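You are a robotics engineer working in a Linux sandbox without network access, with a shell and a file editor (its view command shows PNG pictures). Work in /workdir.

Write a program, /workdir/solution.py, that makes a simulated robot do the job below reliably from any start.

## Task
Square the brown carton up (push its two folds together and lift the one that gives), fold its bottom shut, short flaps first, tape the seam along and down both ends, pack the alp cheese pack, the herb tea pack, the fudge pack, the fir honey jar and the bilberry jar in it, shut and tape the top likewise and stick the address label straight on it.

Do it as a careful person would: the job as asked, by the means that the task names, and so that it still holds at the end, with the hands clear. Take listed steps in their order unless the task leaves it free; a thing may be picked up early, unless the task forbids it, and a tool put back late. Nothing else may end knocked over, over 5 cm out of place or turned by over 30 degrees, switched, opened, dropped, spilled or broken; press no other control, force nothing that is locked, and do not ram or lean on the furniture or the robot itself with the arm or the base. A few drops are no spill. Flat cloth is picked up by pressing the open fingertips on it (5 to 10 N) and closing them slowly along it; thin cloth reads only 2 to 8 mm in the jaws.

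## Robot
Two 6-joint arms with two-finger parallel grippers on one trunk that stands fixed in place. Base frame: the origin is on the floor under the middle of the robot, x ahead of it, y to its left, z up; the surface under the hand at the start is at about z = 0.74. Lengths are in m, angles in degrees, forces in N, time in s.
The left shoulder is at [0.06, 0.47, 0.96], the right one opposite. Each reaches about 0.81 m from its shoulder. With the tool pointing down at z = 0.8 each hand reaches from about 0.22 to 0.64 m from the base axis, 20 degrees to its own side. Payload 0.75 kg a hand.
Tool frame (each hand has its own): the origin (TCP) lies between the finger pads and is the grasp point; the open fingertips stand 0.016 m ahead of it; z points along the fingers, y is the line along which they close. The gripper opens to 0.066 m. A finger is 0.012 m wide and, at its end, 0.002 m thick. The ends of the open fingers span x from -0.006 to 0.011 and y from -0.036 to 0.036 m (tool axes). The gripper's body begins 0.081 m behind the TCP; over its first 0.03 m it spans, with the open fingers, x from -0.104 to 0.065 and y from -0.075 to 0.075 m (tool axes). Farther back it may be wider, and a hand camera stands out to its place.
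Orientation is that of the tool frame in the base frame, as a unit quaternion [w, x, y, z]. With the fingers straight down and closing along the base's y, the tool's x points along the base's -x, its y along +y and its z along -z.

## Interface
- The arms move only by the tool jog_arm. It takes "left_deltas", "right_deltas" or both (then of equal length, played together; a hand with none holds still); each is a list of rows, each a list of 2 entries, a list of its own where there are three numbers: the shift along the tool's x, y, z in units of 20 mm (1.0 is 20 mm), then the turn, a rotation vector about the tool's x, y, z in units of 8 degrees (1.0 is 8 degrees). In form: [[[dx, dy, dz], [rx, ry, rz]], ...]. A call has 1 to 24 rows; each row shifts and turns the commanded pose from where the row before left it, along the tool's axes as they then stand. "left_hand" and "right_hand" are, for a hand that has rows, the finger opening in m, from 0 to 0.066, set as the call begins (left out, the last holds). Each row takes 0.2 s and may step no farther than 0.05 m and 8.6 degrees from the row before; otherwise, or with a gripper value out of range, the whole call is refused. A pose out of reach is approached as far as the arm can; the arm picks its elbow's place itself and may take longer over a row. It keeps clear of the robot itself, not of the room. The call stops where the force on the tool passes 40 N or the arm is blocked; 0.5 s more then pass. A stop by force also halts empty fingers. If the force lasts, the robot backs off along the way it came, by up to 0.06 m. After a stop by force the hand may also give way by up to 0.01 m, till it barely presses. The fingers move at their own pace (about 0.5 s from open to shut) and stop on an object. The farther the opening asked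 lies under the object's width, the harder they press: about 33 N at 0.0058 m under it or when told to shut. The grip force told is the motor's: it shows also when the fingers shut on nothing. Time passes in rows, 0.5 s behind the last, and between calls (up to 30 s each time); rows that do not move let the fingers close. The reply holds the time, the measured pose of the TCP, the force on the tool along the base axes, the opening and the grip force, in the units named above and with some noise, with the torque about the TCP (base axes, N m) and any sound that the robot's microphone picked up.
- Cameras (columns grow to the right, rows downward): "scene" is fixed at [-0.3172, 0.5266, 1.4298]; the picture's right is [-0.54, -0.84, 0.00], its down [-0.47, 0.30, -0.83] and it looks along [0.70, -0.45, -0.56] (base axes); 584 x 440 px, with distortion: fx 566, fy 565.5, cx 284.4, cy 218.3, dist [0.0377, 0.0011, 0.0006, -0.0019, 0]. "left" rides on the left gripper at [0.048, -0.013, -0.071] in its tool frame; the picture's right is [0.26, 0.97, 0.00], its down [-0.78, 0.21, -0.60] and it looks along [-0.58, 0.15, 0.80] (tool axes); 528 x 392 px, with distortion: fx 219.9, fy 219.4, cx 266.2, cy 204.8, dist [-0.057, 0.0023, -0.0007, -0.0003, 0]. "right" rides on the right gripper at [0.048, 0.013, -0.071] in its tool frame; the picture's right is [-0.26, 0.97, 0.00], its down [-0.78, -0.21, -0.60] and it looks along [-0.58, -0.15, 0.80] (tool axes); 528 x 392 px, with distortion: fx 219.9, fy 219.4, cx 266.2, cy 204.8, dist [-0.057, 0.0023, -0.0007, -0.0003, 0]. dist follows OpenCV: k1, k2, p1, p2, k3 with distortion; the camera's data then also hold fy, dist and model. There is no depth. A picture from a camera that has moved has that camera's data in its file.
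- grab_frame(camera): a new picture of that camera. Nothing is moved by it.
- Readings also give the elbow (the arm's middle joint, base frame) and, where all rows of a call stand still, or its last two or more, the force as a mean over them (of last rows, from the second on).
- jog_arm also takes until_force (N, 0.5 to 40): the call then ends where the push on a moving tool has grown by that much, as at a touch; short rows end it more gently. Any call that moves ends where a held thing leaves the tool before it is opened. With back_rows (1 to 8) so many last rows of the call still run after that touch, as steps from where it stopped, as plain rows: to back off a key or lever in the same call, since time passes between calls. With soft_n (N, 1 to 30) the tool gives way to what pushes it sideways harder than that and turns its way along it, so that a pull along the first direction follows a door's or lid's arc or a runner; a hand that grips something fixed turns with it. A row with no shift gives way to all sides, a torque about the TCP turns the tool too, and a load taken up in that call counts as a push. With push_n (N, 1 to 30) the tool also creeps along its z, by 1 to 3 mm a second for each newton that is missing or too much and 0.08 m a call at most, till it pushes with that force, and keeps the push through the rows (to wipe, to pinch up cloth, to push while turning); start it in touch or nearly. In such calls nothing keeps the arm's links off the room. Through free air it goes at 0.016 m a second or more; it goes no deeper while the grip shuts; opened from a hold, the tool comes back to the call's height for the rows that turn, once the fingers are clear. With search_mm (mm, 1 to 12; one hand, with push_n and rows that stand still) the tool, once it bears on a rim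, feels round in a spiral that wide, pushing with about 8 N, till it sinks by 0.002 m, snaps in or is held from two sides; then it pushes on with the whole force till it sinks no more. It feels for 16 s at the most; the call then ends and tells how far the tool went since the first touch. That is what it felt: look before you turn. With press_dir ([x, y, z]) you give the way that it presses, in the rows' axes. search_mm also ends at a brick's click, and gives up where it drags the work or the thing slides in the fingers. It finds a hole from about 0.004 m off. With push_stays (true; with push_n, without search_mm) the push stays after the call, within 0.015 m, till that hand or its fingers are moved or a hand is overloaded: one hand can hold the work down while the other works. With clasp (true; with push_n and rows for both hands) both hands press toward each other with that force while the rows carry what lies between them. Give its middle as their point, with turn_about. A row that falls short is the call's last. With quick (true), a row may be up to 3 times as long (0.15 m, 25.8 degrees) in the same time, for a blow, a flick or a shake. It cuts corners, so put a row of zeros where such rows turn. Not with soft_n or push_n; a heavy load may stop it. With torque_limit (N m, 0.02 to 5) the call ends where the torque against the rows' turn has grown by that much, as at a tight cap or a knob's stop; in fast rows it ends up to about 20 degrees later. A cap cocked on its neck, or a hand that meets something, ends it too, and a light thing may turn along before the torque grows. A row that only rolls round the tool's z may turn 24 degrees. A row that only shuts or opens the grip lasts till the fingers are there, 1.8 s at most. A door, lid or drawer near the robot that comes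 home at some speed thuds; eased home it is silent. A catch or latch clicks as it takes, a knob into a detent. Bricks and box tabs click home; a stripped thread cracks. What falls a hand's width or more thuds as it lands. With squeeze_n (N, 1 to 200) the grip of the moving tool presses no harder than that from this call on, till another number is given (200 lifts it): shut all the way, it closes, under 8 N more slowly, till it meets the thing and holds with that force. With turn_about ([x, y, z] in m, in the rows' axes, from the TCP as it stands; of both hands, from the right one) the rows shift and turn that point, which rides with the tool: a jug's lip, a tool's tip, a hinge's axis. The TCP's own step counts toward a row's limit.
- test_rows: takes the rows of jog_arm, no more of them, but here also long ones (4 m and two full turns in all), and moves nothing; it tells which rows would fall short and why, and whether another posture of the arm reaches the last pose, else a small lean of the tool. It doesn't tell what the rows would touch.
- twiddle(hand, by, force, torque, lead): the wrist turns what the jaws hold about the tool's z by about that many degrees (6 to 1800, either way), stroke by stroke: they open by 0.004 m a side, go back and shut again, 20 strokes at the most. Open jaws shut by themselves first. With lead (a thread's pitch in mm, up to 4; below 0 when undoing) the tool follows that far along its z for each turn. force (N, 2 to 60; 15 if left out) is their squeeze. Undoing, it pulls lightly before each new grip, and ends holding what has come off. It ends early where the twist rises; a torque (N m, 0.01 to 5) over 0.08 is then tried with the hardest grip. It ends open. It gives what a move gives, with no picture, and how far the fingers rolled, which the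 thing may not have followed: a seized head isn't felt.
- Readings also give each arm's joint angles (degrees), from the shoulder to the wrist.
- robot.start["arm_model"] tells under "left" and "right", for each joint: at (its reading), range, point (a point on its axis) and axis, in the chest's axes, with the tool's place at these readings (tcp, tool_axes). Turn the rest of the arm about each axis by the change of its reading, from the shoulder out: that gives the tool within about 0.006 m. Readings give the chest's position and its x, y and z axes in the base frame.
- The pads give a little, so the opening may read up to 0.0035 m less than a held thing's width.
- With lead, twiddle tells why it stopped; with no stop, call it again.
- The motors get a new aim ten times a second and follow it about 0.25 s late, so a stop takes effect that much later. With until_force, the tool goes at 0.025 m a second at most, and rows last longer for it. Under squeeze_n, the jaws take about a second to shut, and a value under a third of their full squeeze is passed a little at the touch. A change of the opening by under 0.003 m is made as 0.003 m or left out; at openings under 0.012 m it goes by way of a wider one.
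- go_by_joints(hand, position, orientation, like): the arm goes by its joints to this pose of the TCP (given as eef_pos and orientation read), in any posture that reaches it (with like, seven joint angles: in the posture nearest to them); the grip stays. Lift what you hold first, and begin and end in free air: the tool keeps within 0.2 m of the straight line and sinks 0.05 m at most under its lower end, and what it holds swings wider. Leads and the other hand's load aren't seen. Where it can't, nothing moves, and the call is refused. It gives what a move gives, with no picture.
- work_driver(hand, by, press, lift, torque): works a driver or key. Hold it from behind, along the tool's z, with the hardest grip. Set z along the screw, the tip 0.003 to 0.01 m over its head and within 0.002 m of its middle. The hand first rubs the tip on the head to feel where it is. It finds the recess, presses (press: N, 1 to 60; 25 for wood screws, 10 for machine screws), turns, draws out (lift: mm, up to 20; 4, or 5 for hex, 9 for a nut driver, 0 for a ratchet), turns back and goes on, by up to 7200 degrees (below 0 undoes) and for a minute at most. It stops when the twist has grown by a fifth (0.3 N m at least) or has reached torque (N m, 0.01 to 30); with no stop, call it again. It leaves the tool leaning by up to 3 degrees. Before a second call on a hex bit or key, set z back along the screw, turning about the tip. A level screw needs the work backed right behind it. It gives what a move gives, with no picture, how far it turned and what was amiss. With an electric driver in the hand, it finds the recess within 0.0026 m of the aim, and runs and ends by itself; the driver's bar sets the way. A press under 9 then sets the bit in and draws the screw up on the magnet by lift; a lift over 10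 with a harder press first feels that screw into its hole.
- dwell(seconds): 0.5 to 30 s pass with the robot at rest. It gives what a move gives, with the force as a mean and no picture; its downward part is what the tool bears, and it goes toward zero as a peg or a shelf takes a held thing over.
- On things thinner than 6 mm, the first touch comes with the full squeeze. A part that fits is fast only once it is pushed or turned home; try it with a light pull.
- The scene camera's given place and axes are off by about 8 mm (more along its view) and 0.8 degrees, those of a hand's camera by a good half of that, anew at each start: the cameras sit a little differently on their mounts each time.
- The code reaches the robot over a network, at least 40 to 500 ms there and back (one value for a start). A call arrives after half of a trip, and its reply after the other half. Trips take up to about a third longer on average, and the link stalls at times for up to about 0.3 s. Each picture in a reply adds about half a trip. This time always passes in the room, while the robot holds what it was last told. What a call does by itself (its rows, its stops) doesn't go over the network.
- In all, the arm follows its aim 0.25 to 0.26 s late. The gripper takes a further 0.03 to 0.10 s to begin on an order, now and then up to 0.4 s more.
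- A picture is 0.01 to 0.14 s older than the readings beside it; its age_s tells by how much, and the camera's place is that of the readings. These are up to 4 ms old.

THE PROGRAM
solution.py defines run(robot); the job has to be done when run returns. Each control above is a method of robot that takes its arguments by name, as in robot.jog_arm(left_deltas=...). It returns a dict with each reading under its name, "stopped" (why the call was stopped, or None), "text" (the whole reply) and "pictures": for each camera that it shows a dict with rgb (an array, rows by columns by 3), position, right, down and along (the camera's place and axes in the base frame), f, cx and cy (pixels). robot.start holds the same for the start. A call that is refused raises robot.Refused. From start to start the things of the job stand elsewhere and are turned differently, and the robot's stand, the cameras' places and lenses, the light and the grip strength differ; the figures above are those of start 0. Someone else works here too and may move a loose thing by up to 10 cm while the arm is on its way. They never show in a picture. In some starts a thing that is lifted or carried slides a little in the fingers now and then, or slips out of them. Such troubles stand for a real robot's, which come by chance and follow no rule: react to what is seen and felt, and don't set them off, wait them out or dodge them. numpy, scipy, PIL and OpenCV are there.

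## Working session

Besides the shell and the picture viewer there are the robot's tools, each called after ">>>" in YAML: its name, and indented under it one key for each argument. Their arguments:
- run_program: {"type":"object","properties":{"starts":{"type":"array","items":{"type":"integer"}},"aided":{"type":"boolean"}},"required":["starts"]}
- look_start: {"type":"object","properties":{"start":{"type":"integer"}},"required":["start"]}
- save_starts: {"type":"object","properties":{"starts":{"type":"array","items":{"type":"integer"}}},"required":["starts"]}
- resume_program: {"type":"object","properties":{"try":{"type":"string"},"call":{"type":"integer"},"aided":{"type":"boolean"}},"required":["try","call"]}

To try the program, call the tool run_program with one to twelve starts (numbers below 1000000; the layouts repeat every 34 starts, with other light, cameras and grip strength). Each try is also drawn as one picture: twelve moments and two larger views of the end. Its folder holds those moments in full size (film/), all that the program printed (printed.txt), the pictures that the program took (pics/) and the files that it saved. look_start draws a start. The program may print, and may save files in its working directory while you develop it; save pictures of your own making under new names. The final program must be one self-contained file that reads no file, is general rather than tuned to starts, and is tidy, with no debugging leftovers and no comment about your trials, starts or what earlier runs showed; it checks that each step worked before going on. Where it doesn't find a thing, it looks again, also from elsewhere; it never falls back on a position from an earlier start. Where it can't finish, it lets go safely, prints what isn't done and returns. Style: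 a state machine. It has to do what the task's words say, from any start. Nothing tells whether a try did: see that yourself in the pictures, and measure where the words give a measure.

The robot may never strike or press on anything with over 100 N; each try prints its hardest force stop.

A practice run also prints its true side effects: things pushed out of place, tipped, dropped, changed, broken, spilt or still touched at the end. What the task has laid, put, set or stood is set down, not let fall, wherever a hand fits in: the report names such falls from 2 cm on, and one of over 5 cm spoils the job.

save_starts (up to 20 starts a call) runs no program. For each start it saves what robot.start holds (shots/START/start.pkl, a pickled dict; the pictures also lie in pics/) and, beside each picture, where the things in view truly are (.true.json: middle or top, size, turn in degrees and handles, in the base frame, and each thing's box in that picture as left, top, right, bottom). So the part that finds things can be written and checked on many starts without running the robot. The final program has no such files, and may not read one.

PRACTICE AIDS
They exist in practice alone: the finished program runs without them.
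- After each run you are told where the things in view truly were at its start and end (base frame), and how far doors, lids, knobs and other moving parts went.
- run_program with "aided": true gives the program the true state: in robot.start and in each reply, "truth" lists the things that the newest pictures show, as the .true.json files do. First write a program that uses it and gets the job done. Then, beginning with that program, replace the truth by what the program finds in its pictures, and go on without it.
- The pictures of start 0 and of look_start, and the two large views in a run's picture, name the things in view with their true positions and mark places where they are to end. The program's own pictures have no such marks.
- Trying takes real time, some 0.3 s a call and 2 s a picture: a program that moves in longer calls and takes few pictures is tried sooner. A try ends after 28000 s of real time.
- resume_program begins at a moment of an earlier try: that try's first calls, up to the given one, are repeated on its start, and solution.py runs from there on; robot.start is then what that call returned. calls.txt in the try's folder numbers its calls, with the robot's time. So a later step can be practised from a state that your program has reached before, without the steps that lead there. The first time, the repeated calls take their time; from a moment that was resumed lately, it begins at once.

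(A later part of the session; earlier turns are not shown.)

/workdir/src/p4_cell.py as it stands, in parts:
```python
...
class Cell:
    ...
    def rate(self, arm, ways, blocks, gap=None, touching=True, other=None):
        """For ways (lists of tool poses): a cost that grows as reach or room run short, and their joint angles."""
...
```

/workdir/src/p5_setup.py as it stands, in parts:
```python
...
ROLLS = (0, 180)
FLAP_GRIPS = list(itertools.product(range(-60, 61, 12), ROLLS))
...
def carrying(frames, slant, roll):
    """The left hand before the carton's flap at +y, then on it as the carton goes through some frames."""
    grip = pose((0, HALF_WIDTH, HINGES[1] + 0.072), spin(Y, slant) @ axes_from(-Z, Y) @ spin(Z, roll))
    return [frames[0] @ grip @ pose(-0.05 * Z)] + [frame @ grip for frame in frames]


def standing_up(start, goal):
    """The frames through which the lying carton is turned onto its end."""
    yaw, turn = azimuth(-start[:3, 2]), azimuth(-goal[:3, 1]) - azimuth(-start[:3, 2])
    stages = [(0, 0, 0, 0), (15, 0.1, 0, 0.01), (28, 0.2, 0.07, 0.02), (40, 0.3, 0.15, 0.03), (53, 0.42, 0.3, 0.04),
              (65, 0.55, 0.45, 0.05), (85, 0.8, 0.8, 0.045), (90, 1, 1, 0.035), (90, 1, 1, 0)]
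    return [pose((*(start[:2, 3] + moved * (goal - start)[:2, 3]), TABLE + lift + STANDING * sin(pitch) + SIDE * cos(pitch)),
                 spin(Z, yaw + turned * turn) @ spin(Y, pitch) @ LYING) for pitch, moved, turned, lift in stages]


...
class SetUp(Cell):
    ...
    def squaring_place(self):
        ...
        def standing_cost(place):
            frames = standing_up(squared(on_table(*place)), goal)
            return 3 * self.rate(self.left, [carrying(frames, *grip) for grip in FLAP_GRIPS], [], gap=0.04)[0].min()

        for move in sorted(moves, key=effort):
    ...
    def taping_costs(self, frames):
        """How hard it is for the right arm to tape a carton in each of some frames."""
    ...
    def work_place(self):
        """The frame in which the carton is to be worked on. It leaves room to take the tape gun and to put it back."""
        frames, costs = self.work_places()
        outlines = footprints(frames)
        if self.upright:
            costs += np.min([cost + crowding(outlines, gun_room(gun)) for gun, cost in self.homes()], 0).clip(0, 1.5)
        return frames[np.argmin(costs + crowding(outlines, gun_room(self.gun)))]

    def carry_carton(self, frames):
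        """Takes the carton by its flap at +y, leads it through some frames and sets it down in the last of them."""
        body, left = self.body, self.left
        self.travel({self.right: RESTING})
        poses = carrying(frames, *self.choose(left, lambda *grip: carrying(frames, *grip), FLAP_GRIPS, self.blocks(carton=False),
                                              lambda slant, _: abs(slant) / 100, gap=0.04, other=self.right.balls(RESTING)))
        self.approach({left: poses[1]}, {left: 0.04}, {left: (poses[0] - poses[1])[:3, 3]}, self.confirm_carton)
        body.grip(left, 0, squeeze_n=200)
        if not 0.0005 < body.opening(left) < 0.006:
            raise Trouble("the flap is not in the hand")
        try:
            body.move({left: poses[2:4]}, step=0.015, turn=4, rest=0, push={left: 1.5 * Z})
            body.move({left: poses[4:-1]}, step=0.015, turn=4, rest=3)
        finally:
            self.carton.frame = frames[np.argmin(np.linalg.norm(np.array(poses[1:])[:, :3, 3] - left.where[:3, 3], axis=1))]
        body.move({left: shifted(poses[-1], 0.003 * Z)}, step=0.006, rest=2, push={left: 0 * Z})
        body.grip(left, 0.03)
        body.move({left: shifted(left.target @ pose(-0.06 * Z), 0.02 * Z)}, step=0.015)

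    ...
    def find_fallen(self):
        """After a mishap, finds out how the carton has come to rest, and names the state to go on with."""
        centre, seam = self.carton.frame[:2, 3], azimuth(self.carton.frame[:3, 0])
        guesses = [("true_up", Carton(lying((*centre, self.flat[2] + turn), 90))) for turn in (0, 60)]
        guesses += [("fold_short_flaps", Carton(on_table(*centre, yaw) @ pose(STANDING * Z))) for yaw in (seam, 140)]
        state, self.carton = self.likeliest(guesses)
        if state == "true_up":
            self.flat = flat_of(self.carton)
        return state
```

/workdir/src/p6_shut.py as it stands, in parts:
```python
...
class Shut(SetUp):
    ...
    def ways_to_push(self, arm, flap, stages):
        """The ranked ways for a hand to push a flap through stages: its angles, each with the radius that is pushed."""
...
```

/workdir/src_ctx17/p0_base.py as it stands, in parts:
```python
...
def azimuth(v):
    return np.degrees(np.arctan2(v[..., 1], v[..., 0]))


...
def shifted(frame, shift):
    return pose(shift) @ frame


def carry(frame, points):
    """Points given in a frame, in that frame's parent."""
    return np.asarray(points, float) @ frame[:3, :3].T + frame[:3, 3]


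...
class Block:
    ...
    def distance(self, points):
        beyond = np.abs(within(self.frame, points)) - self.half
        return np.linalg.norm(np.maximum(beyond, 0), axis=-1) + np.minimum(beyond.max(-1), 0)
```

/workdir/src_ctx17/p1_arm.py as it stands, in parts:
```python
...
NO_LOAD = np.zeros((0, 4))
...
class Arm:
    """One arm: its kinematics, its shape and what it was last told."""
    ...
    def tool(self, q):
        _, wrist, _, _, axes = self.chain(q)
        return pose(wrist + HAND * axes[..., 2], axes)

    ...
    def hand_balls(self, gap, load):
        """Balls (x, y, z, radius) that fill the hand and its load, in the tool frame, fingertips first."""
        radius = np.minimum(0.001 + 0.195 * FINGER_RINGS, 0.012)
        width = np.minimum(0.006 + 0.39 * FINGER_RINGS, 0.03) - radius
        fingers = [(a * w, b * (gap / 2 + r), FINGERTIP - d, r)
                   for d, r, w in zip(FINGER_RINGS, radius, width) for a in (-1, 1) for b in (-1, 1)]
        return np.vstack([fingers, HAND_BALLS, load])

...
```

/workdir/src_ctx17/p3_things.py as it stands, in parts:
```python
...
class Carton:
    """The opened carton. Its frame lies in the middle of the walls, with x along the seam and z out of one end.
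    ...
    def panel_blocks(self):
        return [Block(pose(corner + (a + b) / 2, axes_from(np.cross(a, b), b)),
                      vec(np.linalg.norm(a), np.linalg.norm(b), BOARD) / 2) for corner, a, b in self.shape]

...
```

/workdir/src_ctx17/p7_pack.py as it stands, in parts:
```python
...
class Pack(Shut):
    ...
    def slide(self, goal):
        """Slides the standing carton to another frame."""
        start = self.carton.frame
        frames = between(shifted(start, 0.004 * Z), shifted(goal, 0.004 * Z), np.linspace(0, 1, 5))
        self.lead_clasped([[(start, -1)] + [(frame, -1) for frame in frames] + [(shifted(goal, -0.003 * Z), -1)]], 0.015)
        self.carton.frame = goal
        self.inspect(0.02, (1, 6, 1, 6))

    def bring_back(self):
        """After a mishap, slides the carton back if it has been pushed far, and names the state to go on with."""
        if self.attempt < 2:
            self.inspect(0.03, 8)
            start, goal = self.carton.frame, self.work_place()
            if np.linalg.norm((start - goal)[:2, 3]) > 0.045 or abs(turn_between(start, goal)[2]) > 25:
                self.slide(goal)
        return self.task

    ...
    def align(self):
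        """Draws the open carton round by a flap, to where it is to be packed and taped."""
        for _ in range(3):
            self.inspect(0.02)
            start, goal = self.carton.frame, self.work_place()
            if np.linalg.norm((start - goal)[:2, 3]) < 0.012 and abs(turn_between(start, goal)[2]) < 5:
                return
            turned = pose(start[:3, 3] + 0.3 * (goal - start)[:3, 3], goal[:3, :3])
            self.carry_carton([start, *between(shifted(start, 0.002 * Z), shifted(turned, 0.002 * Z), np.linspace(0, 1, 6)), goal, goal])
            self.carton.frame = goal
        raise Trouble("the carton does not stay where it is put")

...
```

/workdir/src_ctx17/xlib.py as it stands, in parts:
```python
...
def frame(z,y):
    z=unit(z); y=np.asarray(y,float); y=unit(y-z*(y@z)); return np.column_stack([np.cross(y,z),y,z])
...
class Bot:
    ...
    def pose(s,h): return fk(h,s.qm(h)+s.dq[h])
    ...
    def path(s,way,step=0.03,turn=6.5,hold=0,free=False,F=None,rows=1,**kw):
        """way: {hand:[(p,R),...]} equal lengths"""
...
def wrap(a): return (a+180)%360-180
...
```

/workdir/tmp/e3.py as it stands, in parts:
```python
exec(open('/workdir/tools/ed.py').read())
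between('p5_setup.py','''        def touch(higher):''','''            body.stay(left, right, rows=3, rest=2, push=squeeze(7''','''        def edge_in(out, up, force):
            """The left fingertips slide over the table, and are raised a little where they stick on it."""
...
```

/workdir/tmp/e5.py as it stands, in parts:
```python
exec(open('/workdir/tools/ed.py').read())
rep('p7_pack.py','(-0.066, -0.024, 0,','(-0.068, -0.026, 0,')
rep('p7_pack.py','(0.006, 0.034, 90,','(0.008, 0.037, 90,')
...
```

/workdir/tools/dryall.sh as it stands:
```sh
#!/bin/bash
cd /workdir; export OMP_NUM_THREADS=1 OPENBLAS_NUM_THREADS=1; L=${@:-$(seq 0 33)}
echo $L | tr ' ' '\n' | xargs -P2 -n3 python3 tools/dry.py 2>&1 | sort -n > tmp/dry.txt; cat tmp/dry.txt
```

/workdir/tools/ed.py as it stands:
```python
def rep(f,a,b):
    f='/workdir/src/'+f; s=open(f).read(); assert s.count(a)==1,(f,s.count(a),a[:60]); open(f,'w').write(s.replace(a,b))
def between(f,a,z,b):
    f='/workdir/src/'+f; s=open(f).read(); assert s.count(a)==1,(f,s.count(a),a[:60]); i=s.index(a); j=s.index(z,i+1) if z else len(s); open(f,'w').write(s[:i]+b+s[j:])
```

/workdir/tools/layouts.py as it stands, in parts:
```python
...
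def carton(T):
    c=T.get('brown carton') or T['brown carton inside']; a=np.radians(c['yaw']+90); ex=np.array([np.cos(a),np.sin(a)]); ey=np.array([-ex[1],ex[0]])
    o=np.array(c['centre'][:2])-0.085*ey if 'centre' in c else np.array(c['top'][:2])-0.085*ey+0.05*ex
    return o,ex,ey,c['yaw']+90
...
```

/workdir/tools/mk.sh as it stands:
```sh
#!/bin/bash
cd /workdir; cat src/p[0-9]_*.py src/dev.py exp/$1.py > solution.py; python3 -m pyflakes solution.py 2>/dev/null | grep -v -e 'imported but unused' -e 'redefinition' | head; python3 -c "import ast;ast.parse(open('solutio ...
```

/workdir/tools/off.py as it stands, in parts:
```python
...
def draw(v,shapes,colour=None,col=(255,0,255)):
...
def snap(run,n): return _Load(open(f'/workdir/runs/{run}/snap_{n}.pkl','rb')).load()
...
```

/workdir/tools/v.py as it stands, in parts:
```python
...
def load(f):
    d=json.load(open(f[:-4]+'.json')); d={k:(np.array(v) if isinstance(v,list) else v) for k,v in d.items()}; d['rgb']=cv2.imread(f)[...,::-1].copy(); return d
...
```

```bash
cd /workdir; grep TROUBLE runs/078_start2/printed.txt | cut -c1-120; cat > tmp/j2.py <<'E'
exec(open('/workdir/tools/off.py').read())
a=Arm('left'); c=Carton(np.eye(4))
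for roll in ROLLS:
    row=[]
    for slant in range(-60,61,12):
        g=carrying([np.eye(4)],slant,roll)[1]; b=a.hand_balls(0.04,NO_LOAD); P=carry(g,b[:,:3])
        row.append(round(1000*min((B.distance(P)-b[:,3]).min() for B in c.panel_blocks[4:8])))
        row[-1]=(slant,row[-1],round(1000*min((B.distance(P[24:])-b[24:,3]).min() for B in c.panel_blocks[4:8])))
    print(roll,row)
import re
for run in sorted(glob.glob('/workdir/runs/07[378]*')):
    name=os.path.basename(run); L=open(run+'/printed.txt').read().splitlines()
    n=[int(re.match(r'\[(\d+)',l).group(1)) for l in L if l.endswith('] stand_up')]
    if not n: continue
    j=snap(name,n[-1]); log=pickle.load(open(run+'/log.pkl','rb'))
    e=[e for e in log if e['n']>n[-1] and e['left']['gap']<0.007][0]; H=j.left.tool(e['left']['aim']); R=j.carton.frame[:3,:3].T@H[:3,:3]
    after=[l for l in L if '] box' in l and int(re.match(r'\[(\d+)',l).group(1))>n[-1]][0]
    print(name[1:3],name[9:],'%.0f'%np.degrees(np.arctan2(-R[0,2],-R[2,2])),'r0' if R[1,1]>0 else 'r180','sh %.0f>'%j.carton.shear+re.search(r'lW(\d+)|$',after).group(0)[2:],end=' | ')
E
python3 tmp/j2.py
```

```text
[132 230s] TROUBLE [('stand_up', 1824), ('carry_carton', 1818), ('grip', 441)]
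[144 248s] TROUBLE [('fold_short_flaps', 1958), ('push_short_flaps', 1949), ('push_flaps', 1919)]
[152 257s] TROUBLE [('bring_back', 2285), ('slide', 2275), ('lead_clasped', 2257)]
[160 265s] TROUBLE [('bring_back', 2285), ('slide', 2275), ('lead_clasped', 2257)]
[168 273s] TROUBLE [('fold_short_flaps', 1958), ('push_short_flaps', 1949), ('push_flaps', 1919)]
[176 286s] TROUBLE [('fold_short_flaps', 1958), ('push_short_flaps', 1949), ('push_flaps', 1919)]
[184 298s] TROUBLE [('fold_short_flaps', 1958), ('push_short_flaps', 1949), ('push_flaps', 1919)]
0 [(-60, -9, -9), (-48, -6, -6), (-36, 11, 11), (-24, 16, 28), (-12, 16, 43), (0, 16, 55), (12, 16, 56), (24, 16, 32), (36, 9, 9), (48, -9, -9), (60, -10, -10)]
180 [(-60, -10, -10), (-48, -9, -9), (-36, 9, 9), (-24, 16, 32), (-12, 16, 56), (0, 16, 55), (12, 16, 43), (24, 16, 28), (36, 11, 11), (48, -6, -6), (60, -8, -8)]
73 0 -48 r0 sh 90>89 | 73 1 -36 r0 sh 91>88 | 73 14 -48 r0 sh 90>87 | 73 19 -36 r0 sh 91>77 | 73 20 -24 r0 sh 91>87 | 73 27 -36 r0 sh 91>88 | 73 5 -36 r0 sh 91>87 | 73 6 -36 r0 sh 91>88 | 73 7 -36 r0 sh 91>88 | 73 8 -60 r0 sh 91>79 | 73 9 -48 r0 sh 91>88 | 77 10 -48 r0 sh 90>87 | 77 11 -36 r0 sh 90>88 | 77 12 -60 r0 sh 90>79 | 77 15 -48 r0 sh 90>88 | 77 17 -60 r0 sh 92>79 | 77 21 -48 r0 sh 91>88 | 77 22 -60 r0 sh 93>79 | 77 23 -48 r0 sh 91> | 77 24 -60 r0 sh 91>79 | 77 4 -48 r0 sh 91>88 | 78 2 -60 r0 sh 91>78 | 78 25 -36 r0 sh 91>88 | 78 26 -48 r0 sh 90>89 | 78 28 -48 r0 sh 91>88 | 78 29 -36 r0 sh 91>88 | 78 30 -48 r0 sh 91>88 | 78 31 -48 r0 sh 91>88 | 78 32 -48 r0 sh 91>88 | 78 33 -36 r0 sh 90>88 | 78 5 -36 r0 sh 91>88 | 78 8 -48 r0 sh 91>88 | 78 9 -48 r0 sh 91>88 | 
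```

```bash
cd /workdir; cat > tmp/j3.py <<'E'
exec(open('/workdir/tools/off.py').read())
j=snap('078_start2',140); print(j.work_place()[:3,3],azimuth(j.work_place()[:3,0]),j.carton.frame[:3,3],j.edge,j.gun.place, j.taping_costs([j.carton.frame]))
stages = [(angle, np.interp(angle, (-20, 10, 90, 115), (0.075, 0.06, 0.06, 0.042))) for angle in np.linspace(-7, 155, 10)]
for sh in (79,90):
    j.carton.shear=sh
    for arm,f in ((j.left,0),(j.right,2)):
        try: r=j.ways_to_push(arm,f,stages); print(sh,arm.name,len(r),r[0][:2])
        except Trouble as e: print(sh,e)
for d in np.arange(0,0.08,0.02):
  for dy in (0,-0.02,-0.04):
    j.carton.frame[:2,3]=(0.355+d,-0.05+dy)
    try: r=j.ways_to_push(j.left,0,stages); print(d,dy,len(r),round(r[0][0],2),end=' | ')
    except Trouble as e: print(d,dy,'none',end=' | ')
E
python3 tmp/j3.py
```

```text
[ 0.36  -0.05   0.882] 155.0 [ 0.396 -0.064  0.882] 0.2749999999999999 [ 0.617 -0.308  4.664] [782.24]
79 the left arm has no way to get there
79 right 167 (np.float64(0.5849487484730577), (0, -0.1, 0, 225))
90 the left arm has no way to get there
90 right 176 (np.float64(0.5936633896460319), (0, 0.1, 0, 225))
0.0 0 none | 0.0 -0.02 none | 0.0 -0.04 none | 0.02 0 none | 0.02 -0.02 none | 0.02 -0.04 none | 0.04 0 none | 0.04 -0.02 none | 0.04 -0.04 none | 0.06 0 none | 0.06 -0.02 none | 0.06 -0.04 none | 
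```

```bash
cd /workdir; cat > tmp/e1.py <<'E'
exec(open('/workdir/tools/ed.py').read())
rep('p5_setup.py','centre, seam = self.carton.frame[:2, 3], azimuth(self.carton.frame[:3, 0])\n        guesses = [("true_up"','centre, seam = self.carton.frame[:2, 3], 130 + wrap(azimuth(self.carton.frame[:3, 0]) - 130, 180)\n        guesses = [("true_up"')
rep('p5_setup.py','''def standing_up(start, goal):''','''def grip_dislike(slant, _):
    """Slanted far, the gripper's body nudges the flap next to the one it takes."""
    return abs(slant) / 100 + 1.2 * (abs(slant) > 50)


def standing_up(start, goal):''')
rep('p5_setup.py','lambda slant, _: abs(slant) / 100, gap=0.04','grip_dislike, gap=0.04')
rep('p5_setup.py','''            return 3 * self.rate(self.left, [carrying(frames, *grip) for grip in FLAP_GRIPS], [], gap=0.04)[0].min()
''','''            costs = self.rate(self.left, [carrying(frames, *grip) for grip in FLAP_GRIPS], [], gap=0.04)[0]
            return np.min(3 * costs + [grip_dislike(*grip) for grip in FLAP_GRIPS])
''')
rep('p7_pack.py','''            turned = pose(start[:3, 3] + 0.3 * (goal - start)[:3, 3], goal[:3, :3])
            self.carry_carton([start, *between(shifted(start, 0.002 * Z), shifted(turned, 0.002 * Z), np.linspace(0, 1, 6)), goal, goal])
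            self.carton.frame = goal
''','''            self.draw(goal)
''')
rep('p7_pack.py','''    def bring_back(self):
        """After a mishap, slides the carton back''','''    def draw(self, goal):
        """Draws the standing carton to another frame by one of its upright flaps."""
        start = self.carton.frame
        turned = pose(start[:3, 3] + 0.3 * (goal - start)[:3, 3], goal[:3, :3])
        self.carry_carton([start, *between(shifted(start, 0.002 * Z), shifted(turned, 0.002 * Z), np.linspace(0, 1, 6)), goal, goal])
        self.carton.frame = goal

    def bring_back(self):
        """After a mishap, brings the carton back''')
rep('p7_pack.py','''                self.slide(goal)
        return self.task''','''                (self.draw if abs(self.carton.upper[1]) < 8 else self.slide)(goal)
        return self.task''')
rep('p7_pack.py','''        """Draws the open carton round by a flap, to where it is to be packed and taped."""''','''        """Brings the open carton to where it is to be packed and taped."""''')
E
python3 tmp/e1.py; bash tools/pr.sh 078_start29 361 385 'xxx' 200; python3 tools/calls.py 078_start29 364 374 left | cut -c1-170; bash tools/pr.sh 078_start31 205 240 'box' 200; python3 tools/calls.py 078_start31 212 222 right | cut -c1-170;  bash tools/pr.sh 078_start31 539 560 'box' 200; python3 tools/calls.py 078_start31 546 552 left | cut -c1-170
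```

```text
361 put
364 box [0.358 -0.026 0.798] az 154 sh 91 [-44 -47 -46 -45] sup 0.87 | true [0.358 -0.019 0.797] az 154 up 1.00 bT-46 fB90 fT-45 lB90 lT-46 lW90 rT-46 rW90
While trying to pack the goods: the arm stopped: stopped in row 7 (left hand): the held thing left the tool; the commanded pose is now the measured one.
366 TROUBLE [('put', 2499), ('approach', 1369), ('travel', 1146)]
371 put
371 pick
374 thing alp cheese pack [0.388 0.221 -90.713] ([0.384, 0.227, 0.761], 89.0)
374 alp cheese pack (180, 24, 0)
378 confirm alp cheese pack [0 -0] 0.58 80
382 put
385 box [0.36 -0.028 0.798] az 154 sh 90 [-45 -46 -44 -45] sup 0.85 | true [0.358 -0.019 0.798] az 154 up 1.00 bT-46 bW90 fB90 fT-45 lB90 lT-46 lW90 rB90
365 681 l [0.369 0.239 0.86 ] F[ 1 -1 -4] g52 ([0.395, 0.059, 0.797], -26.0, 90) bB90 bT-46 fB90 fT-45 lB90 lT-46 lW90 rB90  
366 685 l [0.386 0.221 0.97 ] F[2 1 0] g29 ([0.395, 0.059, 0.797], -26.0, 90) bT-46 fB90 fT-45 lB90 lT-46 lW90 rT-46 stopped in row 7 (left hand): the held thing left the
367 687 l [0.386 0.221 0.97 ] F[-2  0 -2] g0 ([0.395, 0.059, 0.797], -26.0, 90) bT-46 fB90 fT-45 lB90 lT-46 lW90 rT-46  
368 688 l [0.387 0.221 0.97 ] F[3 0 2] g15 ([0.395, 0.059, 0.797], -26.0, 90) bT-46 fB90 fT-45 lB90 lT-46 lW90 rT-46  
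369 690 l [0.387 0.221 0.97 ] F[ 2 -1  1] g15 ([0.395, 0.059, 0.797], -26.0, 90) bT-46 fB90 fT-45 lB90 lT-46 lW90 rT-46  
370 691 l [0.386 0.221 0.969] F[ 2 -1  0] g15 ([0.395, 0.059, 0.797], -26.0, 90) bT-46 fB90 fT-45 lB90 lT-46 lW90 rT-46  
371 692 l [0.386 0.221 0.969] F[ 2 -1  0] g15 ([0.395, 0.059, 0.797], -26.0, 90) bT-46 fB90 fT-45 lB90 lT-46 lW90 rT-46  
372 695 l [0.378 0.241 0.898] F[2 0 2] g66 ([0.395, 0.059, 0.797], -26.0, 90) bB90 bT-46 fB90 fT-45 lB90 lT-46 lW90 rB90  
205 fetch_gun
208 thing tape gun [0.642 -0.464 -7.115] ([0.492, -0.394, 0.769], -7.0)
213 confirm tape gun [-0 -0] 0.61 383
While trying to take up the tape gun: the arm stopped: stopped in row 8 (right hand): the held thing left the tool; the commanded pose is now the measured one.
216 TROUBLE [('fetch_gun', 2038), ('move', 435), ('play', 402)]
221 fetch_gun
224 thing tape gun False ([0.491, -0.411, 0.769], -5.0)
230 thing tape gun [0.645 -0.478 -5.396] ([0.491, -0.411, 0.769], -5.0)
233 thing tape gun [0.642 -0.478 -5.743] ([0.491, -0.411, 0.769], -5.0)
237 confirm tape gun [0.001 0 ] 0.56 455
214 393 r [ 0.443 -0.406  0.764] F[1 1 0] g55 ([0.317, -0.137, 0.881], -27.0, 90) bB50 bW92 fB50 lB89 lW88  
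215 395 r [ 0.443 -0.406  0.764] F[0 0 2] g22 ([0.317, -0.137, 0.881], -27.0, 90) bB50 bW92 fB50 lB89 lW88  
216 398 r [ 0.472 -0.408  0.859] F[ 0  0 -2] g0 ([0.317, -0.137, 0.881], -27.0, 90) bB50 bW92 fB50 lB89 lW88 rB89 rW88 stopped in row 8 (right hand): the held thing left 
217 399 r [ 0.478 -0.407  0.861] F[-1 -1 -2] g0 ([0.317, -0.137, 0.881], -27.0, 90) bB50 bW92 fB50 lB89 lW88 rB89 rW88  
218 401 r [ 0.475 -0.408  0.861] F[3 1 1] g15 ([0.317, -0.137, 0.881], -27.0, 90) bB50 bW92 fB50 lB89 lW88 rB89 rW88  
219 403 r [ 0.47  -0.409  0.936] F[-1  0 -3] g15 ([0.317, -0.137, 0.881], -27.0, 90) bB50 bW92 fB50 lB89 lW88 rB89 rW88  
220 404 r [ 0.47  -0.409  0.937] F[ 0  0 -3] g15 ([0.317, -0.137, 0.881], -27.0, 90) bB50 bW92 fB50 lB89 lW88 rB89 rW88  
221 406 r [ 0.47  -0.409  0.937] F[ 1  1 -2] g15 ([0.317, -0.137, 0.881], -27.0, 90) bB50 bW92 fB50 lB89 lW88 rB89 rW88  
222 409 r [ 0.449 -0.387  0.946] F[ 4  1 -1] g66 ([0.317, -0.137, 0.881], -27.0, 90) bB50 bW92 fB50 lB89 lW88 rB89 rW88  
539 pick
542 thing bilberry jar [0.408 0.322 0 ] ([0.4, 0.32, 0.764], -57.0)
542 bilberry jar (285, 18, 0)
546 confirm bilberry jar [0 0] 0.87 66
While trying to take up the goods: the arm stopped: stopped in row 6 (left hand): the held thing left the tool; the commanded pose is now the measured one.
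550 TROUBLE [('pick', 2460), ('take', 2411), ('move', 435)]
555 pick
558 thing bilberry jar [0.411 0.324 -0 ] ([0.403, 0.323, 0.765], -57.0)
558 bilberry jar (270, 18, 0)
547 978 l [0.4   0.322 0.789] F[0 0 1] g66 ([0.388, 0.049, 0.797], -27.0, 90) bT-47 bW92 fB90 fT-45 lB90 lT-46 lW88 rT-49  
548 981 l [0.4   0.322 0.788] F[ 2 -3  8] g50 ([0.388, 0.049, 0.797], -27.0, 90) bT-47 bW92 fB90 fT-45 lB90 lT-46 lW88 rT-49  
549 982 l [0.4   0.322 0.788] F[ 2 -4  7] g50 ([0.388, 0.049, 0.797], -27.0, 90) bT-47 bW92 fB90 fT-45 lB90 lT-46 lW88 rT-49  
550 984 l [0.403 0.32  0.848] F[ 0  0 -2] g21 ([0.388, 0.049, 0.797], -27.0, 90) bT-47 bW92 fB90 fT-45 lB90 lT-46 lW88 rT-49 stopped in row 6 (left hand): the held thing 
551 986 l [0.403 0.32  0.849] F[ 1  0 -1] g0 ([0.388, 0.049, 0.797], -27.0, 90) bT-47 bW92 fB90 fT-45 lB90 lT-46 lW88 rT-49  
552 988 l [0.402 0.32  0.849] F[0 0 0] g15 ([0.388, 0.049, 0.797], -27.0, 90) bT-47 bW92 fB90 fT-45 lB90 lT-46 lW88 rT-49  
```

```bash
cd /workdir; J=1 U=fold_long_flaps bash tools/dryall.sh 0 1 2 3 4 5 6 7 8 9 10 11 12 13 14 15 16 17 2>&1 | cut -c1-120
```

```text
0 21s drag[  4  -4 -24.] mgun4.5/-8
1 26s
2 21s drag[4 0 8.] mgun5.0/0
3 13s aside:alp  aside:fudg mgun1.0/-16
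4 15s drag[14  1 -8.]
5 26s drag[8 0 0.] mgun4.5/0
6 24s drag[  2   0 -16.]
7 11s mgun3.6/-0
8 30s aside:fudg aside:fir  drag[ 10   0 -32.] mgun4.5/-24
9 25s aside:herb drag[ 2  0 -8.] mgun0.0/-8
10 28s drag[-2  1  8.] mgun1.0/-16
11 12s aside:herb mgun2.2/-8
12 23s drag[  8  -2 -16.] mgun3.6/-8
13 10s
14 30s drag[ 4  0 -8.] mgun9.4/-16
15 22s drag[2 0 8.] mgun4.0/0
16 14s aside:fudg mgun1.0/-8
17 18s drag[ 2 -1 -8.] mgun4.0/-8
```

```bash
cd /workdir; bash tools/mk.sh j; python3 -m pyflakes solution.py 2>/dev/null | head -5
```

```text
(no output)
```

>>> run_program:
  starts: [52,53,58,66,67,36,34,35,37,40,41,48]
  aided: true

```text
start 52: the program ran to its end; ended at 1464 s after 797 calls; force stops 1, the hardest at 40 N; side effects: none; picture: runs/079_start52/film.png
truly, at the start (base frame, m): brown carton middle [0.406, 0.202, 0.742], turned -105.0 degrees; alp cheese pack middle [0.287, 0.506, 0.761], turned -31.0 degrees; brown carton inside top [0.358, 0.215, 0.828], turned -105.0 degrees; herb tea pack middle [0.595, 0.359, 0.762], turned 116.0 degrees; fudge pack middle [0.412, 0.472, 0.756], turned 167.0 degrees; fir honey jar middle [0.423, 0.58, 0.764], turned -157.0 degrees; bilberry jar middle [0.568, 0.466, 0.764], turned -91.0 degrees; address label middle [0.41, -0.445, 0.815], turned -85.0 degrees; brown carton back wall middle [0.361, 0.038, 0.752], turned to 178.0 degrees (shut 90.0, open 0.0); brown carton back bottom flap middle [0.266, 0.065, 0.752], turned to 0.0 degrees (shut 90.0, open 0.0); brown carton back top flap middle [0.456, 0.012, 0.752], turned to 0.0 degrees (shut 90.0, open 0.0); brown carton right bottom flap middle [0.26, 0.03, 0.745], turned to -0.0 degrees (shut 90.0, open 0.0); brown carton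 front bottom flap middle [0.311, 0.228, 0.742], turned to 0.0 degrees (shut 90.0, open 0.0); brown carton front top flap middle [0.501, 0.176, 0.742], turned to 0.0 degrees (shut 90.0, open 0.0); brown carton left wall middle [0.416, 0.236, 0.749], turned to 2.0 degrees (shut 90.0, open 0.0); brown carton left bottom flap middle [0.324, 0.261, 0.749], turned to 0.0 degrees (shut 90.0, open 0.0)
truly, at the end (base frame, m): brown carton middle [0.404, 0.051, 0.797], turned -24.0 degrees; address label middle [0.351, -0.064, 0.855], turned 64.0 degrees; label feeder middle [0.436, -0.443, 0.777], turned -85.0 degrees; red tape gun middle [0.526, -0.278, 0.769], turned 3.0 degrees; brown carton back wall middle [0.332, -0.107, 0.797], turned to 89.6 degrees (shut 90.0, open 0.0); brown carton back top flap middle [0.35, -0.068, 0.853], turned to 90.2 degrees (shut 90.0, open 0.0); brown carton right top flap middle [0.44, -0.06, 0.849], turned to 90.0 degrees (shut 90.0, open 0.0); brown carton right wall middle [0.479, -0.078, 0.797], turned to 90.4 degrees (shut 90.0, open 0.0); brown carton front top flap middle [0.387, 0.011, 0.853], turned to 90.1 degrees (shut 90.0, open 0.0); brown carton left top flap middle [0.296, 0.004, 0.849], turned to 90.0 degrees (shut 90.0, open 0.0); brown carton back bottom flap middle [0.35, -0.068, 0.742], turned to 90.0 degrees (shut 90.0, open 0.0)
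truly, parts that move: brown carton back wall turns from 90 (shut) to 0 (open) degrees: 178 at the start, 45 to 178 on the way, 89.6 at the end; brown carton back bottom flap turns from 90 (shut) to 0 (open) degrees: 0 at the start, -2.5 to 90.4 on the way, 90 at the end; brown carton back top flap turns from 90 (shut) to 0 (open) degrees: 0 at the start, -86 to 90.3 on the way, 90.2 at the end; brown carton right bottom flap turns from 90 (shut) to 0 (open) degrees: -0 at the start, -0 to 148.2 on the way, 89.7 at the end; brown carton front bottom flap turns from 90 (shut) to 0 (open) degrees: 0 at the start, 0 to 90.4 on the way, 90 at the end; brown carton front top flap turns from 90 (shut) to 0 (open) degrees: 0 at the start, -79 to 90.3 on the way, 90.1 at the end; brown carton left wall turns from 90 (shut) to 0 (open) degrees: 2 at the start, 2 to 135 on the way, 90.4 at the end; brown carton left bottom flap turns from 90 (shut) to 0 (open) degrees: 0 at the start, 0 to 147.3 on the way, 89.7 at the end

start 53: the program ran to its end; ended at 191 s after 127 calls; force stops 0; side effects: none; picture: runs/079_start53/film.png
truly, at the start (base frame, m): brown carton middle [0.454, 0.193, 0.742], turned -85.0 degrees; alp cheese pack middle [0.413, 0.384, 0.761], turned 50.0 degrees; brown carton inside top [0.405, 0.189, 0.828], turned -85.0 degrees; herb tea pack middle [0.594, 0.365, 0.762], turned -34.0 degrees; fudge pack middle [0.616, 0.505, 0.756], turned 20.0 degrees; fir honey jar middle [0.458, 0.491, 0.764], turned 47.0 degrees; bilberry jar middle [0.714, 0.472, 0.764], turned -84.0 degrees; address label middle [0.527, -0.366, 0.815], turned -110.0 degrees; brown carton back bottom flap middle [0.37, 0.015, 0.752], turned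 to 0.0 degrees (shut 90.0, open 0.0); brown carton back wall middle [0.468, 0.023, 0.752], turned to 178.0 degrees (shut 90.0, open 0.0); brown carton front bottom flap middle [0.355, 0.184, 0.742], turned to 0.0 degrees (shut 90.0, open 0.0); brown carton back top flap middle [0.567, 0.032, 0.752], turned to 0.0 degrees (shut 90.0, open 0.0); brown carton left bottom flap middle [0.356, 0.22, 0.749], turned to 0.0 degrees (shut 90.0, open 0.0); brown carton left wall middle [0.451, 0.228, 0.749], turned to 2.0 degrees (shut 90.0, open 0.0); red tape gun middle [0.55, -0.18, 0.769], turned -1.0 degrees; brown carton front top flap middle [0.552, 0.201, 0.742], turned to 0.0 degrees (shut 90.0, open 0.0)
truly, at the end (base frame, m): brown carton middle [0.412, 0.165, 0.742], turned -84.0 degrees; alp cheese pack middle [0.413, 0.384, 0.761], turned 50.0 degrees; brown carton inside top [0.362, 0.16, 0.828], turned -84.0 degrees; herb tea pack middle [0.594, 0.365, 0.762], turned -34.0 degrees; fudge pack middle [0.616, 0.505, 0.756], turned 20.0 degrees; fir honey jar middle [0.458, 0.491, 0.764], turned 47.0 degrees; bilberry jar middle [0.714, 0.472, 0.764], turned -84.0 degrees; address label middle [0.527, -0.366, 0.815], turned -110.0 degrees; label feeder middle [0.551, -0.375, 0.777], turned -110.0 degrees; brown carton left bottom flap middle [0.314, 0.19, 0.749], turned to 0.0 degrees (shut 90.0, open 0.0); brown carton left wall middle [0.408, 0.2, 0.749], turned to 2.0 degrees (shut 90.0, open 0.0); brown carton front bottom flap middle [0.313, 0.155, 0.742], turned to 0.0 degrees (shut 90.0, open 0.0); brown carton left top flap middle [0.503, 0.209, 0.749], turned to 0.0 degrees (shut 90.0, open 0.0); brown carton front top flap middle [0.51, 0.175, 0.742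], turned to 0.0 degrees (shut 90.0, open 0.0); red tape gun middle [0.55, -0.18, 0.769], turned -1.0 degrees
truly, parts that move: brown carton back bottom flap turns from 90 (shut) to 0 (open) degrees: 0 at the start, 0 to 0.5 on the way, 0.5 at the end; brown carton back wall turns from 90 (shut) to 0 (open) degrees: 178 at the start, 178 to 178 on the way, 178 at the end; brown carton front bottom flap turns from 90 (shut) to 0 (open) degrees: 0 at the start, 0 to 0 on the way, 0 at the end; brown carton back top flap turns from 90 (shut) to 0 (open) degrees: 0 at the start, 0 to 0 on the way, 0 at the end; brown carton left bottom flap turns from 90 (shut) to 0 (open) degrees: 0 at the start, 0 to 0 on the way, 0 at the end; brown carton left wall turns from 90 (shut) to 0 (open) degrees: 2 at the start, 2 to 2 on the way, 2 at the end; brown carton front top flap turns from 90 (shut) to 0 (open) degrees: 0 at the start, 0 to 0 on the way, 0 at the end; brown carton left top flap turns from 90 (shut) to 0 (open) degrees: 0 at the start, 0 to 0 on the way, 0 at the end

start 58: the program ran to its end; ended at 1320 s after 815 calls; force stops 0; side effects: none; picture: runs/079_start58/film.png
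truly, at the start (base frame, m): brown carton middle [0.397, 0.053, 0.742], turned -74.0 degrees; alp cheese pack middle [0.286, 0.268, 0.761], turned 174.0 degrees; brown carton inside top [0.349, 0.04, 0.828], turned -74.0 degrees; herb tea pack middle [0.49, 0.284, 0.762], turned -89.0 degrees; fudge pack middle [0.408, 0.405, 0.756], turned -82.0 degrees; fir honey jar middle [0.309, 0.402, 0.764], turned -22.0 degrees; bilberry jar middle [0.502, 0.414, 0.764], turned -35.0 degrees; address label middle [0.485, -0.485, 0.815], turned -88.0 degrees; brown carton front bottom flap middle [0.302, 0.027, 0.742], turned to 0.0 degrees (shut 90.0, open 0.0); brown carton left bottom flap middle [0.296, 0.061, 0.749], turned to 0.0 degrees (shut 90.0, open 0.0); brown carton left wall middle [0.387, 0.087, 0.749], turned to 2.0 degrees (shut 90.0, open 0.0); brown carton back bottom flap middle [0.348, -0.137, 0.752], turned to 0.0 degrees (shut 90.0, open 0.0); brown carton back wall middle [0.443, -0.11, 0.752], turned to 178.0 degrees (shut 90.0, open 0.0); brown carton left top flap middle [0.479, 0.113, 0.749], turned to 0.0 degrees (shut 90.0, open 0.0); brown carton front top flap middle [0.492, 0.08, 0.742], turned to 0.0 degrees (shut 90.0, open 0.0); brown carton right bottom flap middle [0.361, -0.17, 0.745], turned to -0.0 degrees (shut 90.0, open 0.0)
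truly, at the end (base frame, m): brown carton middle [0.401, 0.054, 0.797], turned -27.0 degrees; address label middle [0.344, -0.059, 0.855], turned 62.0 degrees; label feeder middle [0.511, -0.484, 0.777], turned -88.0 degrees; red tape gun middle [0.496, -0.284, 0.769], turned 0.0 degrees; brown carton back wall middle [0.324, -0.102, 0.797], turned to 90.4 degrees (shut 90.0, open 0.0); brown carton back top flap middle [0.344, -0.063, 0.853], turned to 90.2 degrees (shut 90.0, open 0.0); brown carton right top flap middle [0.433, -0.06, 0.849], turned to 89.9 degrees (shut 90.0, open 0.0); brown carton front top flap middle [0.382, 0.015, 0.853], turned to 90.2 degrees (shut 90.0, open 0.0); brown carton right wall middle [0.472, -0.079, 0.797], turned to 89.6 degrees (shut 90.0, open 0.0); brown carton left top flap middle [0.292, 0.011, 0.849], turned to 89.9 degrees (shut 90.0, open 0.0); brown carton left wall middle [0.254, 0.03, 0.797], turned to 89.6 degrees (shut 90.0, open 0.0)
truly, parts that move: brown carton front bottom flap turns from 90 (shut) to 0 (open) degrees: 0 at the start, 0 to 90.4 on the way, 90 at the end; brown carton left bottom flap turns from 90 (shut) to 0 (open) degrees: 0 at the start, 0 to 147.4 on the way, 89.7 at the end; brown carton left wall turns from 90 (shut) to 0 (open) degrees: 2 at the start, 2 to 135 on the way, 89.6 at the end; brown carton back bottom flap turns from 90 (shut) to 0 (open) degrees: 0 at the start, -2.6 to 90.4 on the way, 90 at the end; brown carton back wall turns from 90 (shut) to 0 (open) degrees: 178 at the start, 45 to 178 on the way, 90.4 at the end; brown carton left top flap turns from 90 (shut) to 0 (open) degrees: 0 at the start, -87 to 127.1 on the way, 89.9 at the end; brown carton front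 top flap turns from 90 (shut) to 0 (open) degrees: 0 at the start, -82.1 to 90.3 on the way, 90.2 at the end; brown carton right bottom flap turns from 90 (shut) to 0 (open) degrees: -0 at the start, -0 to 148.3 on the way, 89.7 at the end

start 66: the program ran to its end; ended at 348 s after 216 calls; force stops 0; side effects: none; picture: runs/079_start66/film.png
truly, at the start (base frame, m): brown carton middle [0.468, 0.135, 0.742], turned -90.0 degrees; alp cheese pack middle [0.335, 0.383, 0.761], turned 75.0 degrees; brown carton inside top [0.418, 0.135, 0.828], turned -90.0 degrees; herb tea pack middle [0.421, 0.339, 0.762], turned -91.0 degrees; fudge pack middle [0.627, 0.37, 0.756], turned -62.0 degrees; fir honey jar middle [0.37, 0.483, 0.764], turned 115.0 degrees; bilberry jar middle [0.523, 0.304, 0.764], turned 91.0 degrees; address label middle [0.443, -0.4, 0.815], turned -90.0 degrees; brown carton back bottom flap middle [0.369, -0.035, 0.752], turned to 0.0 degrees (shut 90.0, open 0.0); brown carton back wall middle [0.468, -0.035, 0.752], turned to 178.0 degrees (shut 90.0, open 0.0); brown carton front bottom flap middle [0.369, 0.135, 0.742], turned to 0.0 degrees (shut 90.0, open 0.0); brown carton left bottom flap middle [0.373, 0.17, 0.749], turned to 0.0 degrees (shut 90.0, open 0.0); brown carton back top flap middle [0.567, -0.035, 0.752], turned to 0.0 degrees (shut 90.0, open 0.0); red tape gun middle [0.482, -0.243, 0.769], turned 5.0 degrees; brown carton left wall middle [0.468, 0.17, 0.749], turned to 2.0 degrees (shut 90.0, open 0.0); brown carton front top flap middle [0.567, 0.135, 0.742], turned to 0.0 degrees (shut 90.0, open 0.0)
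truly, at the end (base frame, m): brown carton middle [0.387, 0.254, 0.742], turned -82.0 degrees; alp cheese pack middle [0.325, 0.418, 0.761], turned 76.0 degrees; brown carton inside top [0.338, 0.247, 0.828], turned -82.0 degrees; herb tea pack middle [0.402, 0.424, 0.762], turned -82.0 degrees; fudge pack middle [0.627, 0.37, 0.756], turned -62.0 degrees; fir honey jar middle [0.369, 0.492, 0.764], turned 114.0 degrees; bilberry jar middle [0.54, 0.377, 0.764], turned 47.0 degrees; address label middle [0.442, -0.405, 0.815], turned -89.0 degrees; brown carton left wall middle [0.38, 0.303, 0.793], turned to 33.8 degrees (shut 90.0, open 0.0); brown carton left bottom flap middle [0.286, 0.29, 0.793], turned to -0.8 degrees (shut 90.0, open 0.0); brown carton left top flap middle [0.474, 0.316, 0.792], turned to 1.5 degrees (shut 90.0, open 0.0); label feeder middle [0.468, -0.404, 0.777], turned -89.0 degrees; brown carton front bottom flap middle [0.289, 0.24, 0.742], turned to 0.7 degrees (shut 90.0, open 0.0); brown carton back wall middle [0.407, 0.114, 0.84], turned to 146.2 degrees (shut 90.0, open 0.0); brown carton front top flap middle [0.485, 0.268, 0.742], turned to 0.0 degrees (shut 90.0, open 0.0); brown carton back bottom flap middle [0.309, 0.1, 0.84], turned to 0.6 degrees (shut 90.0, open 0.0)
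truly, parts that move: brown carton back bottom flap turns from 90 (shut) to 0 (open) degrees: 0 at the start, 0 to 0.6 on the way, 0.6 at the end; brown carton back wall turns from 90 (shut) to 0 (open) degrees: 178 at the start, 90 to 178 on the way, 146.2 at the end; brown carton front bottom flap turns from 90 (shut) to 0 (open) degrees: 0 at the start, 0 to 1 on the way, 0.7 at the end; brown carton left bottom flap turns from 90 (shut) to 0 (open) degrees: 0 at the start, -1 to 0 on the way, -0.8 at the end; brown carton back top flap turns from 90 (shut) to 0 (open) degrees: 0 at the start, 0 to 0.3 on the way, 0.3 at the end; brown carton left wall turns from 90 (shut) to 0 (open) degrees: 2 at the start, 2 to 90 on the way, 33.8 at the end; brown carton front top flap turns from 90 (shut) to 0 (open) degrees: 0 at the start, 0 to 0.9 on the way, 0 at the end; brown carton left top flap turns from 90 (shut) to 0 (open) degrees: 0 at the start, 0 to 1.5 on the way, 1.5 at the end

start 67: the program ran to its end; ended at 1385 s after 825 calls; force stops 0; side effects: none; picture: runs/079_start67/film.png
truly, at the start (base frame, m): brown carton middle [0.396, 0.096, 0.742], turned -115.0 degrees; alp cheese pack middle [0.239, 0.306, 0.761], turned 168.0 degrees; brown carton inside top [0.352, 0.117, 0.828], turned -115.0 degrees; herb tea pack middle [0.355, 0.356, 0.762], turned -75.0 degrees; fudge pack middle [0.318, 0.494, 0.756], turned 28.0 degrees; fir honey jar middle [0.508, 0.38, 0.764], turned 174.0 degrees; bilberry jar middle [0.458, 0.291, 0.764], turned 101.0 degrees; address label middle [0.316, -0.456, 0.815], turned -94.0 degrees; brown carton back wall middle [0.325, -0.058, 0.752], turned to 178.0 degrees (shut 90.0,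 open 0.0); brown carton back bottom flap middle [0.235, -0.016, 0.752], turned to 0.0 degrees (shut 90.0, open 0.0); brown carton back top flap middle [0.414, -0.1, 0.752], turned to 0.0 degrees (shut 90.0, open 0.0); brown carton left wall middle [0.411, 0.128, 0.749], turned to 2.0 degrees (shut 90.0, open 0.0); brown carton front bottom flap middle [0.307, 0.138, 0.742], turned to 0.0 degrees (shut 90.0, open 0.0); brown carton front top flap middle [0.486, 0.054, 0.742], turned to 0.0 degrees (shut 90.0, open 0.0); brown carton left bottom flap middle [0.325, 0.168, 0.749], turned to 0.0 degrees (shut 90.0, open 0.0); brown carton left top flap middle [0.497, 0.087, 0.749], turned to 0.0 degrees (shut 90.0, open 0.0)
truly, at the end (base frame, m): brown carton middle [0.407, 0.054, 0.797], turned -23.0 degrees; address label middle [0.357, -0.062, 0.855], turned 67.0 degrees; label feeder middle [0.343, -0.459, 0.777], turned -93.0 degrees; red tape gun middle [0.459, -0.287, 0.769], turned 2.0 degrees; brown carton back wall middle [0.339, -0.106, 0.797], turned to 90.6 degrees (shut 90.0, open 0.0); brown carton back top flap middle [0.356, -0.066, 0.853], turned to 90.3 degrees (shut 90.0, open 0.0); brown carton right top flap middle [0.445, -0.058, 0.849], turned to 90.0 degrees (shut 90.0, open 0.0); brown carton front top flap middle [0.39, 0.014, 0.853], turned to 90.2 degrees (shut 90.0, open 0.0); brown carton right wall middle [0.485, -0.075, 0.797], turned to 89.4 degrees (shut 90.0, open 0.0); brown carton left top flap middle [0.301, 0.005, 0.849], turned to 90.0 degrees (shut 90.0, open 0.0); brown carton back bottom flap middle [0.356, -0.066, 0.742], turned to 90.0 degrees (shut 90.0, open 0.0)
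truly, parts that move: brown carton back wall turns from 90 (shut) to 0 (open) degrees: 178 at the start, 45 to 178 on the way, 90.6 at the end; brown carton back bottom flap turns from 90 (shut) to 0 (open) degrees: 0 at the start, -3.3 to 90.4 on the way, 90 at the end; brown carton back top flap turns from 90 (shut) to 0 (open) degrees: 0 at the start, -86.4 to 90.3 on the way, 90.3 at the end; brown carton left wall turns from 90 (shut) to 0 (open) degrees: 2 at the start, 2 to 135 on the way, 89.4 at the end; brown carton front bottom flap turns from 90 (shut) to 0 (open) degrees: 0 at the start, -0.1 to 90.4 on the way, 90 at the end; brown carton front top flap turns from 90 (shut) to 0 (open) degrees: 0 at the start, -82.2 to 90.3 on the way, 90.2 at the end; brown carton left bottom flap turns from 90 (shut) to 0 (open) degrees: 0 at the start, 0 to 148 on the way, 89.8 at the end; brown carton left top flap turns from 90 (shut) to 0 (open) degrees: 0 at the start, -86.9 to 127 on the way, 90 at the end

start 36: the program ran to its end; ended at 1313 s after 779 calls; force stops 0; side effects: none; picture: runs/079_start36/film.png
truly, at the start (base frame, m): brown carton middle [0.389, 0.124, 0.742], turned -79.0 degrees; alp cheese pack middle [0.398, 0.362, 0.761], turned 173.0 degrees; brown carton inside top [0.341, 0.114, 0.828], turned -79.0 degrees; herb tea pack middle [0.555, 0.295, 0.762], turned -92.0 degrees; fudge pack middle [0.553, 0.457, 0.756], turned 79.0 degrees; fir honey jar middle [0.378, 0.507, 0.764], turned -87.0 degrees; bilberry jar middle [0.674, 0.411, 0.764], turned -126.0 degrees; address label middle [0.377, -0.448, 0.815], turned -59.0 degrees; brown carton back bottom flap middle [0.325, -0.062, 0.752], turned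 to 0.0 degrees (shut 90.0, open 0.0); brown carton back wall middle [0.422, -0.043, 0.752], turned to 178.0 degrees (shut 90.0, open 0.0); brown carton front bottom flap middle [0.292, 0.105, 0.742], turned to 0.0 degrees (shut 90.0, open 0.0); brown carton back top flap middle [0.519, -0.024, 0.752], turned to 0.0 degrees (shut 90.0, open 0.0); brown carton left bottom flap middle [0.29, 0.14, 0.749], turned to 0.0 degrees (shut 90.0, open 0.0); brown carton left wall middle [0.383, 0.158, 0.749], turned to 2.0 degrees (shut 90.0, open 0.0); brown carton front top flap middle [0.486, 0.143, 0.742], turned to 0.0 degrees (shut 90.0, open 0.0); red tape gun middle [0.46, -0.234, 0.769], turned 12.0 degrees
truly, at the end (base frame, m): brown carton middle [0.389, 0.056, 0.797], turned -23.0 degrees; address label middle [0.339, -0.062, 0.855], turned 67.0 degrees; label feeder middle [0.399, -0.434, 0.777], turned -59.0 degrees; red tape gun middle [0.477, -0.247, 0.769], turned 12.0 degrees; brown carton back wall middle [0.326, -0.106, 0.797], turned to 91.7 degrees (shut 90.0, open 0.0); brown carton back top flap middle [0.343, -0.066, 0.853], turned to 90.2 degrees (shut 90.0, open 0.0); brown carton right top flap middle [0.43, -0.056, 0.849], turned to 89.9 degrees (shut 90.0, open 0.0); brown carton front top flap middle [0.372, 0.016, 0.853], turned to 90.2 degrees (shut 90.0, open 0.0); brown carton right wall middle [0.47, -0.072, 0.797], turned to 88.3 degrees (shut 90.0, open 0.0); brown carton left top flap middle [0.285, 0.006, 0.849], turned to 89.9 degrees (shut 90.0, open 0.0); brown carton back bottom flap middle [0.343, -0.066, 0.742], turned to 90.0 degrees (shut 90.0, open 0.0)
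truly, parts that move: brown carton back bottom flap turns from 90 (shut) to 0 (open) degrees: 0 at the start, -2.6 to 90.3 on the way, 90 at the end; brown carton back wall turns from 90 (shut) to 0 (open) degrees: 178 at the start, 45 to 178 on the way, 91.7 at the end; brown carton front bottom flap turns from 90 (shut) to 0 (open) degrees: 0 at the start, 0 to 90.3 on the way, 90 at the end; brown carton back top flap turns from 90 (shut) to 0 (open) degrees: 0 at the start, -85.4 to 90.3 on the way, 90.2 at the end; brown carton left bottom flap turns from 90 (shut) to 0 (open) degrees: 0 at the start, 0 to 145.5 on the way, 89.7 at the end; brown carton left wall turns from 90 (shut) to 0 (open) degrees: 2 at the start, 2 to 135 on the way, 88.3 at the end; brown carton front top flap turns from 90 (shut) to 0 (open) degrees: 0 at the start, -82.2 to 90.3 on the way, 90.2 at the end; brown carton left top flap turns from 90 (shut) to 0 (open) degrees: 0 at the start, -88.2 to 127 on the way, 89.9 at the end

start 34: the program ran to its end; ended at 1592 s after 888 calls; force stops 0; side effects: none; picture: runs/079_start34/film.png
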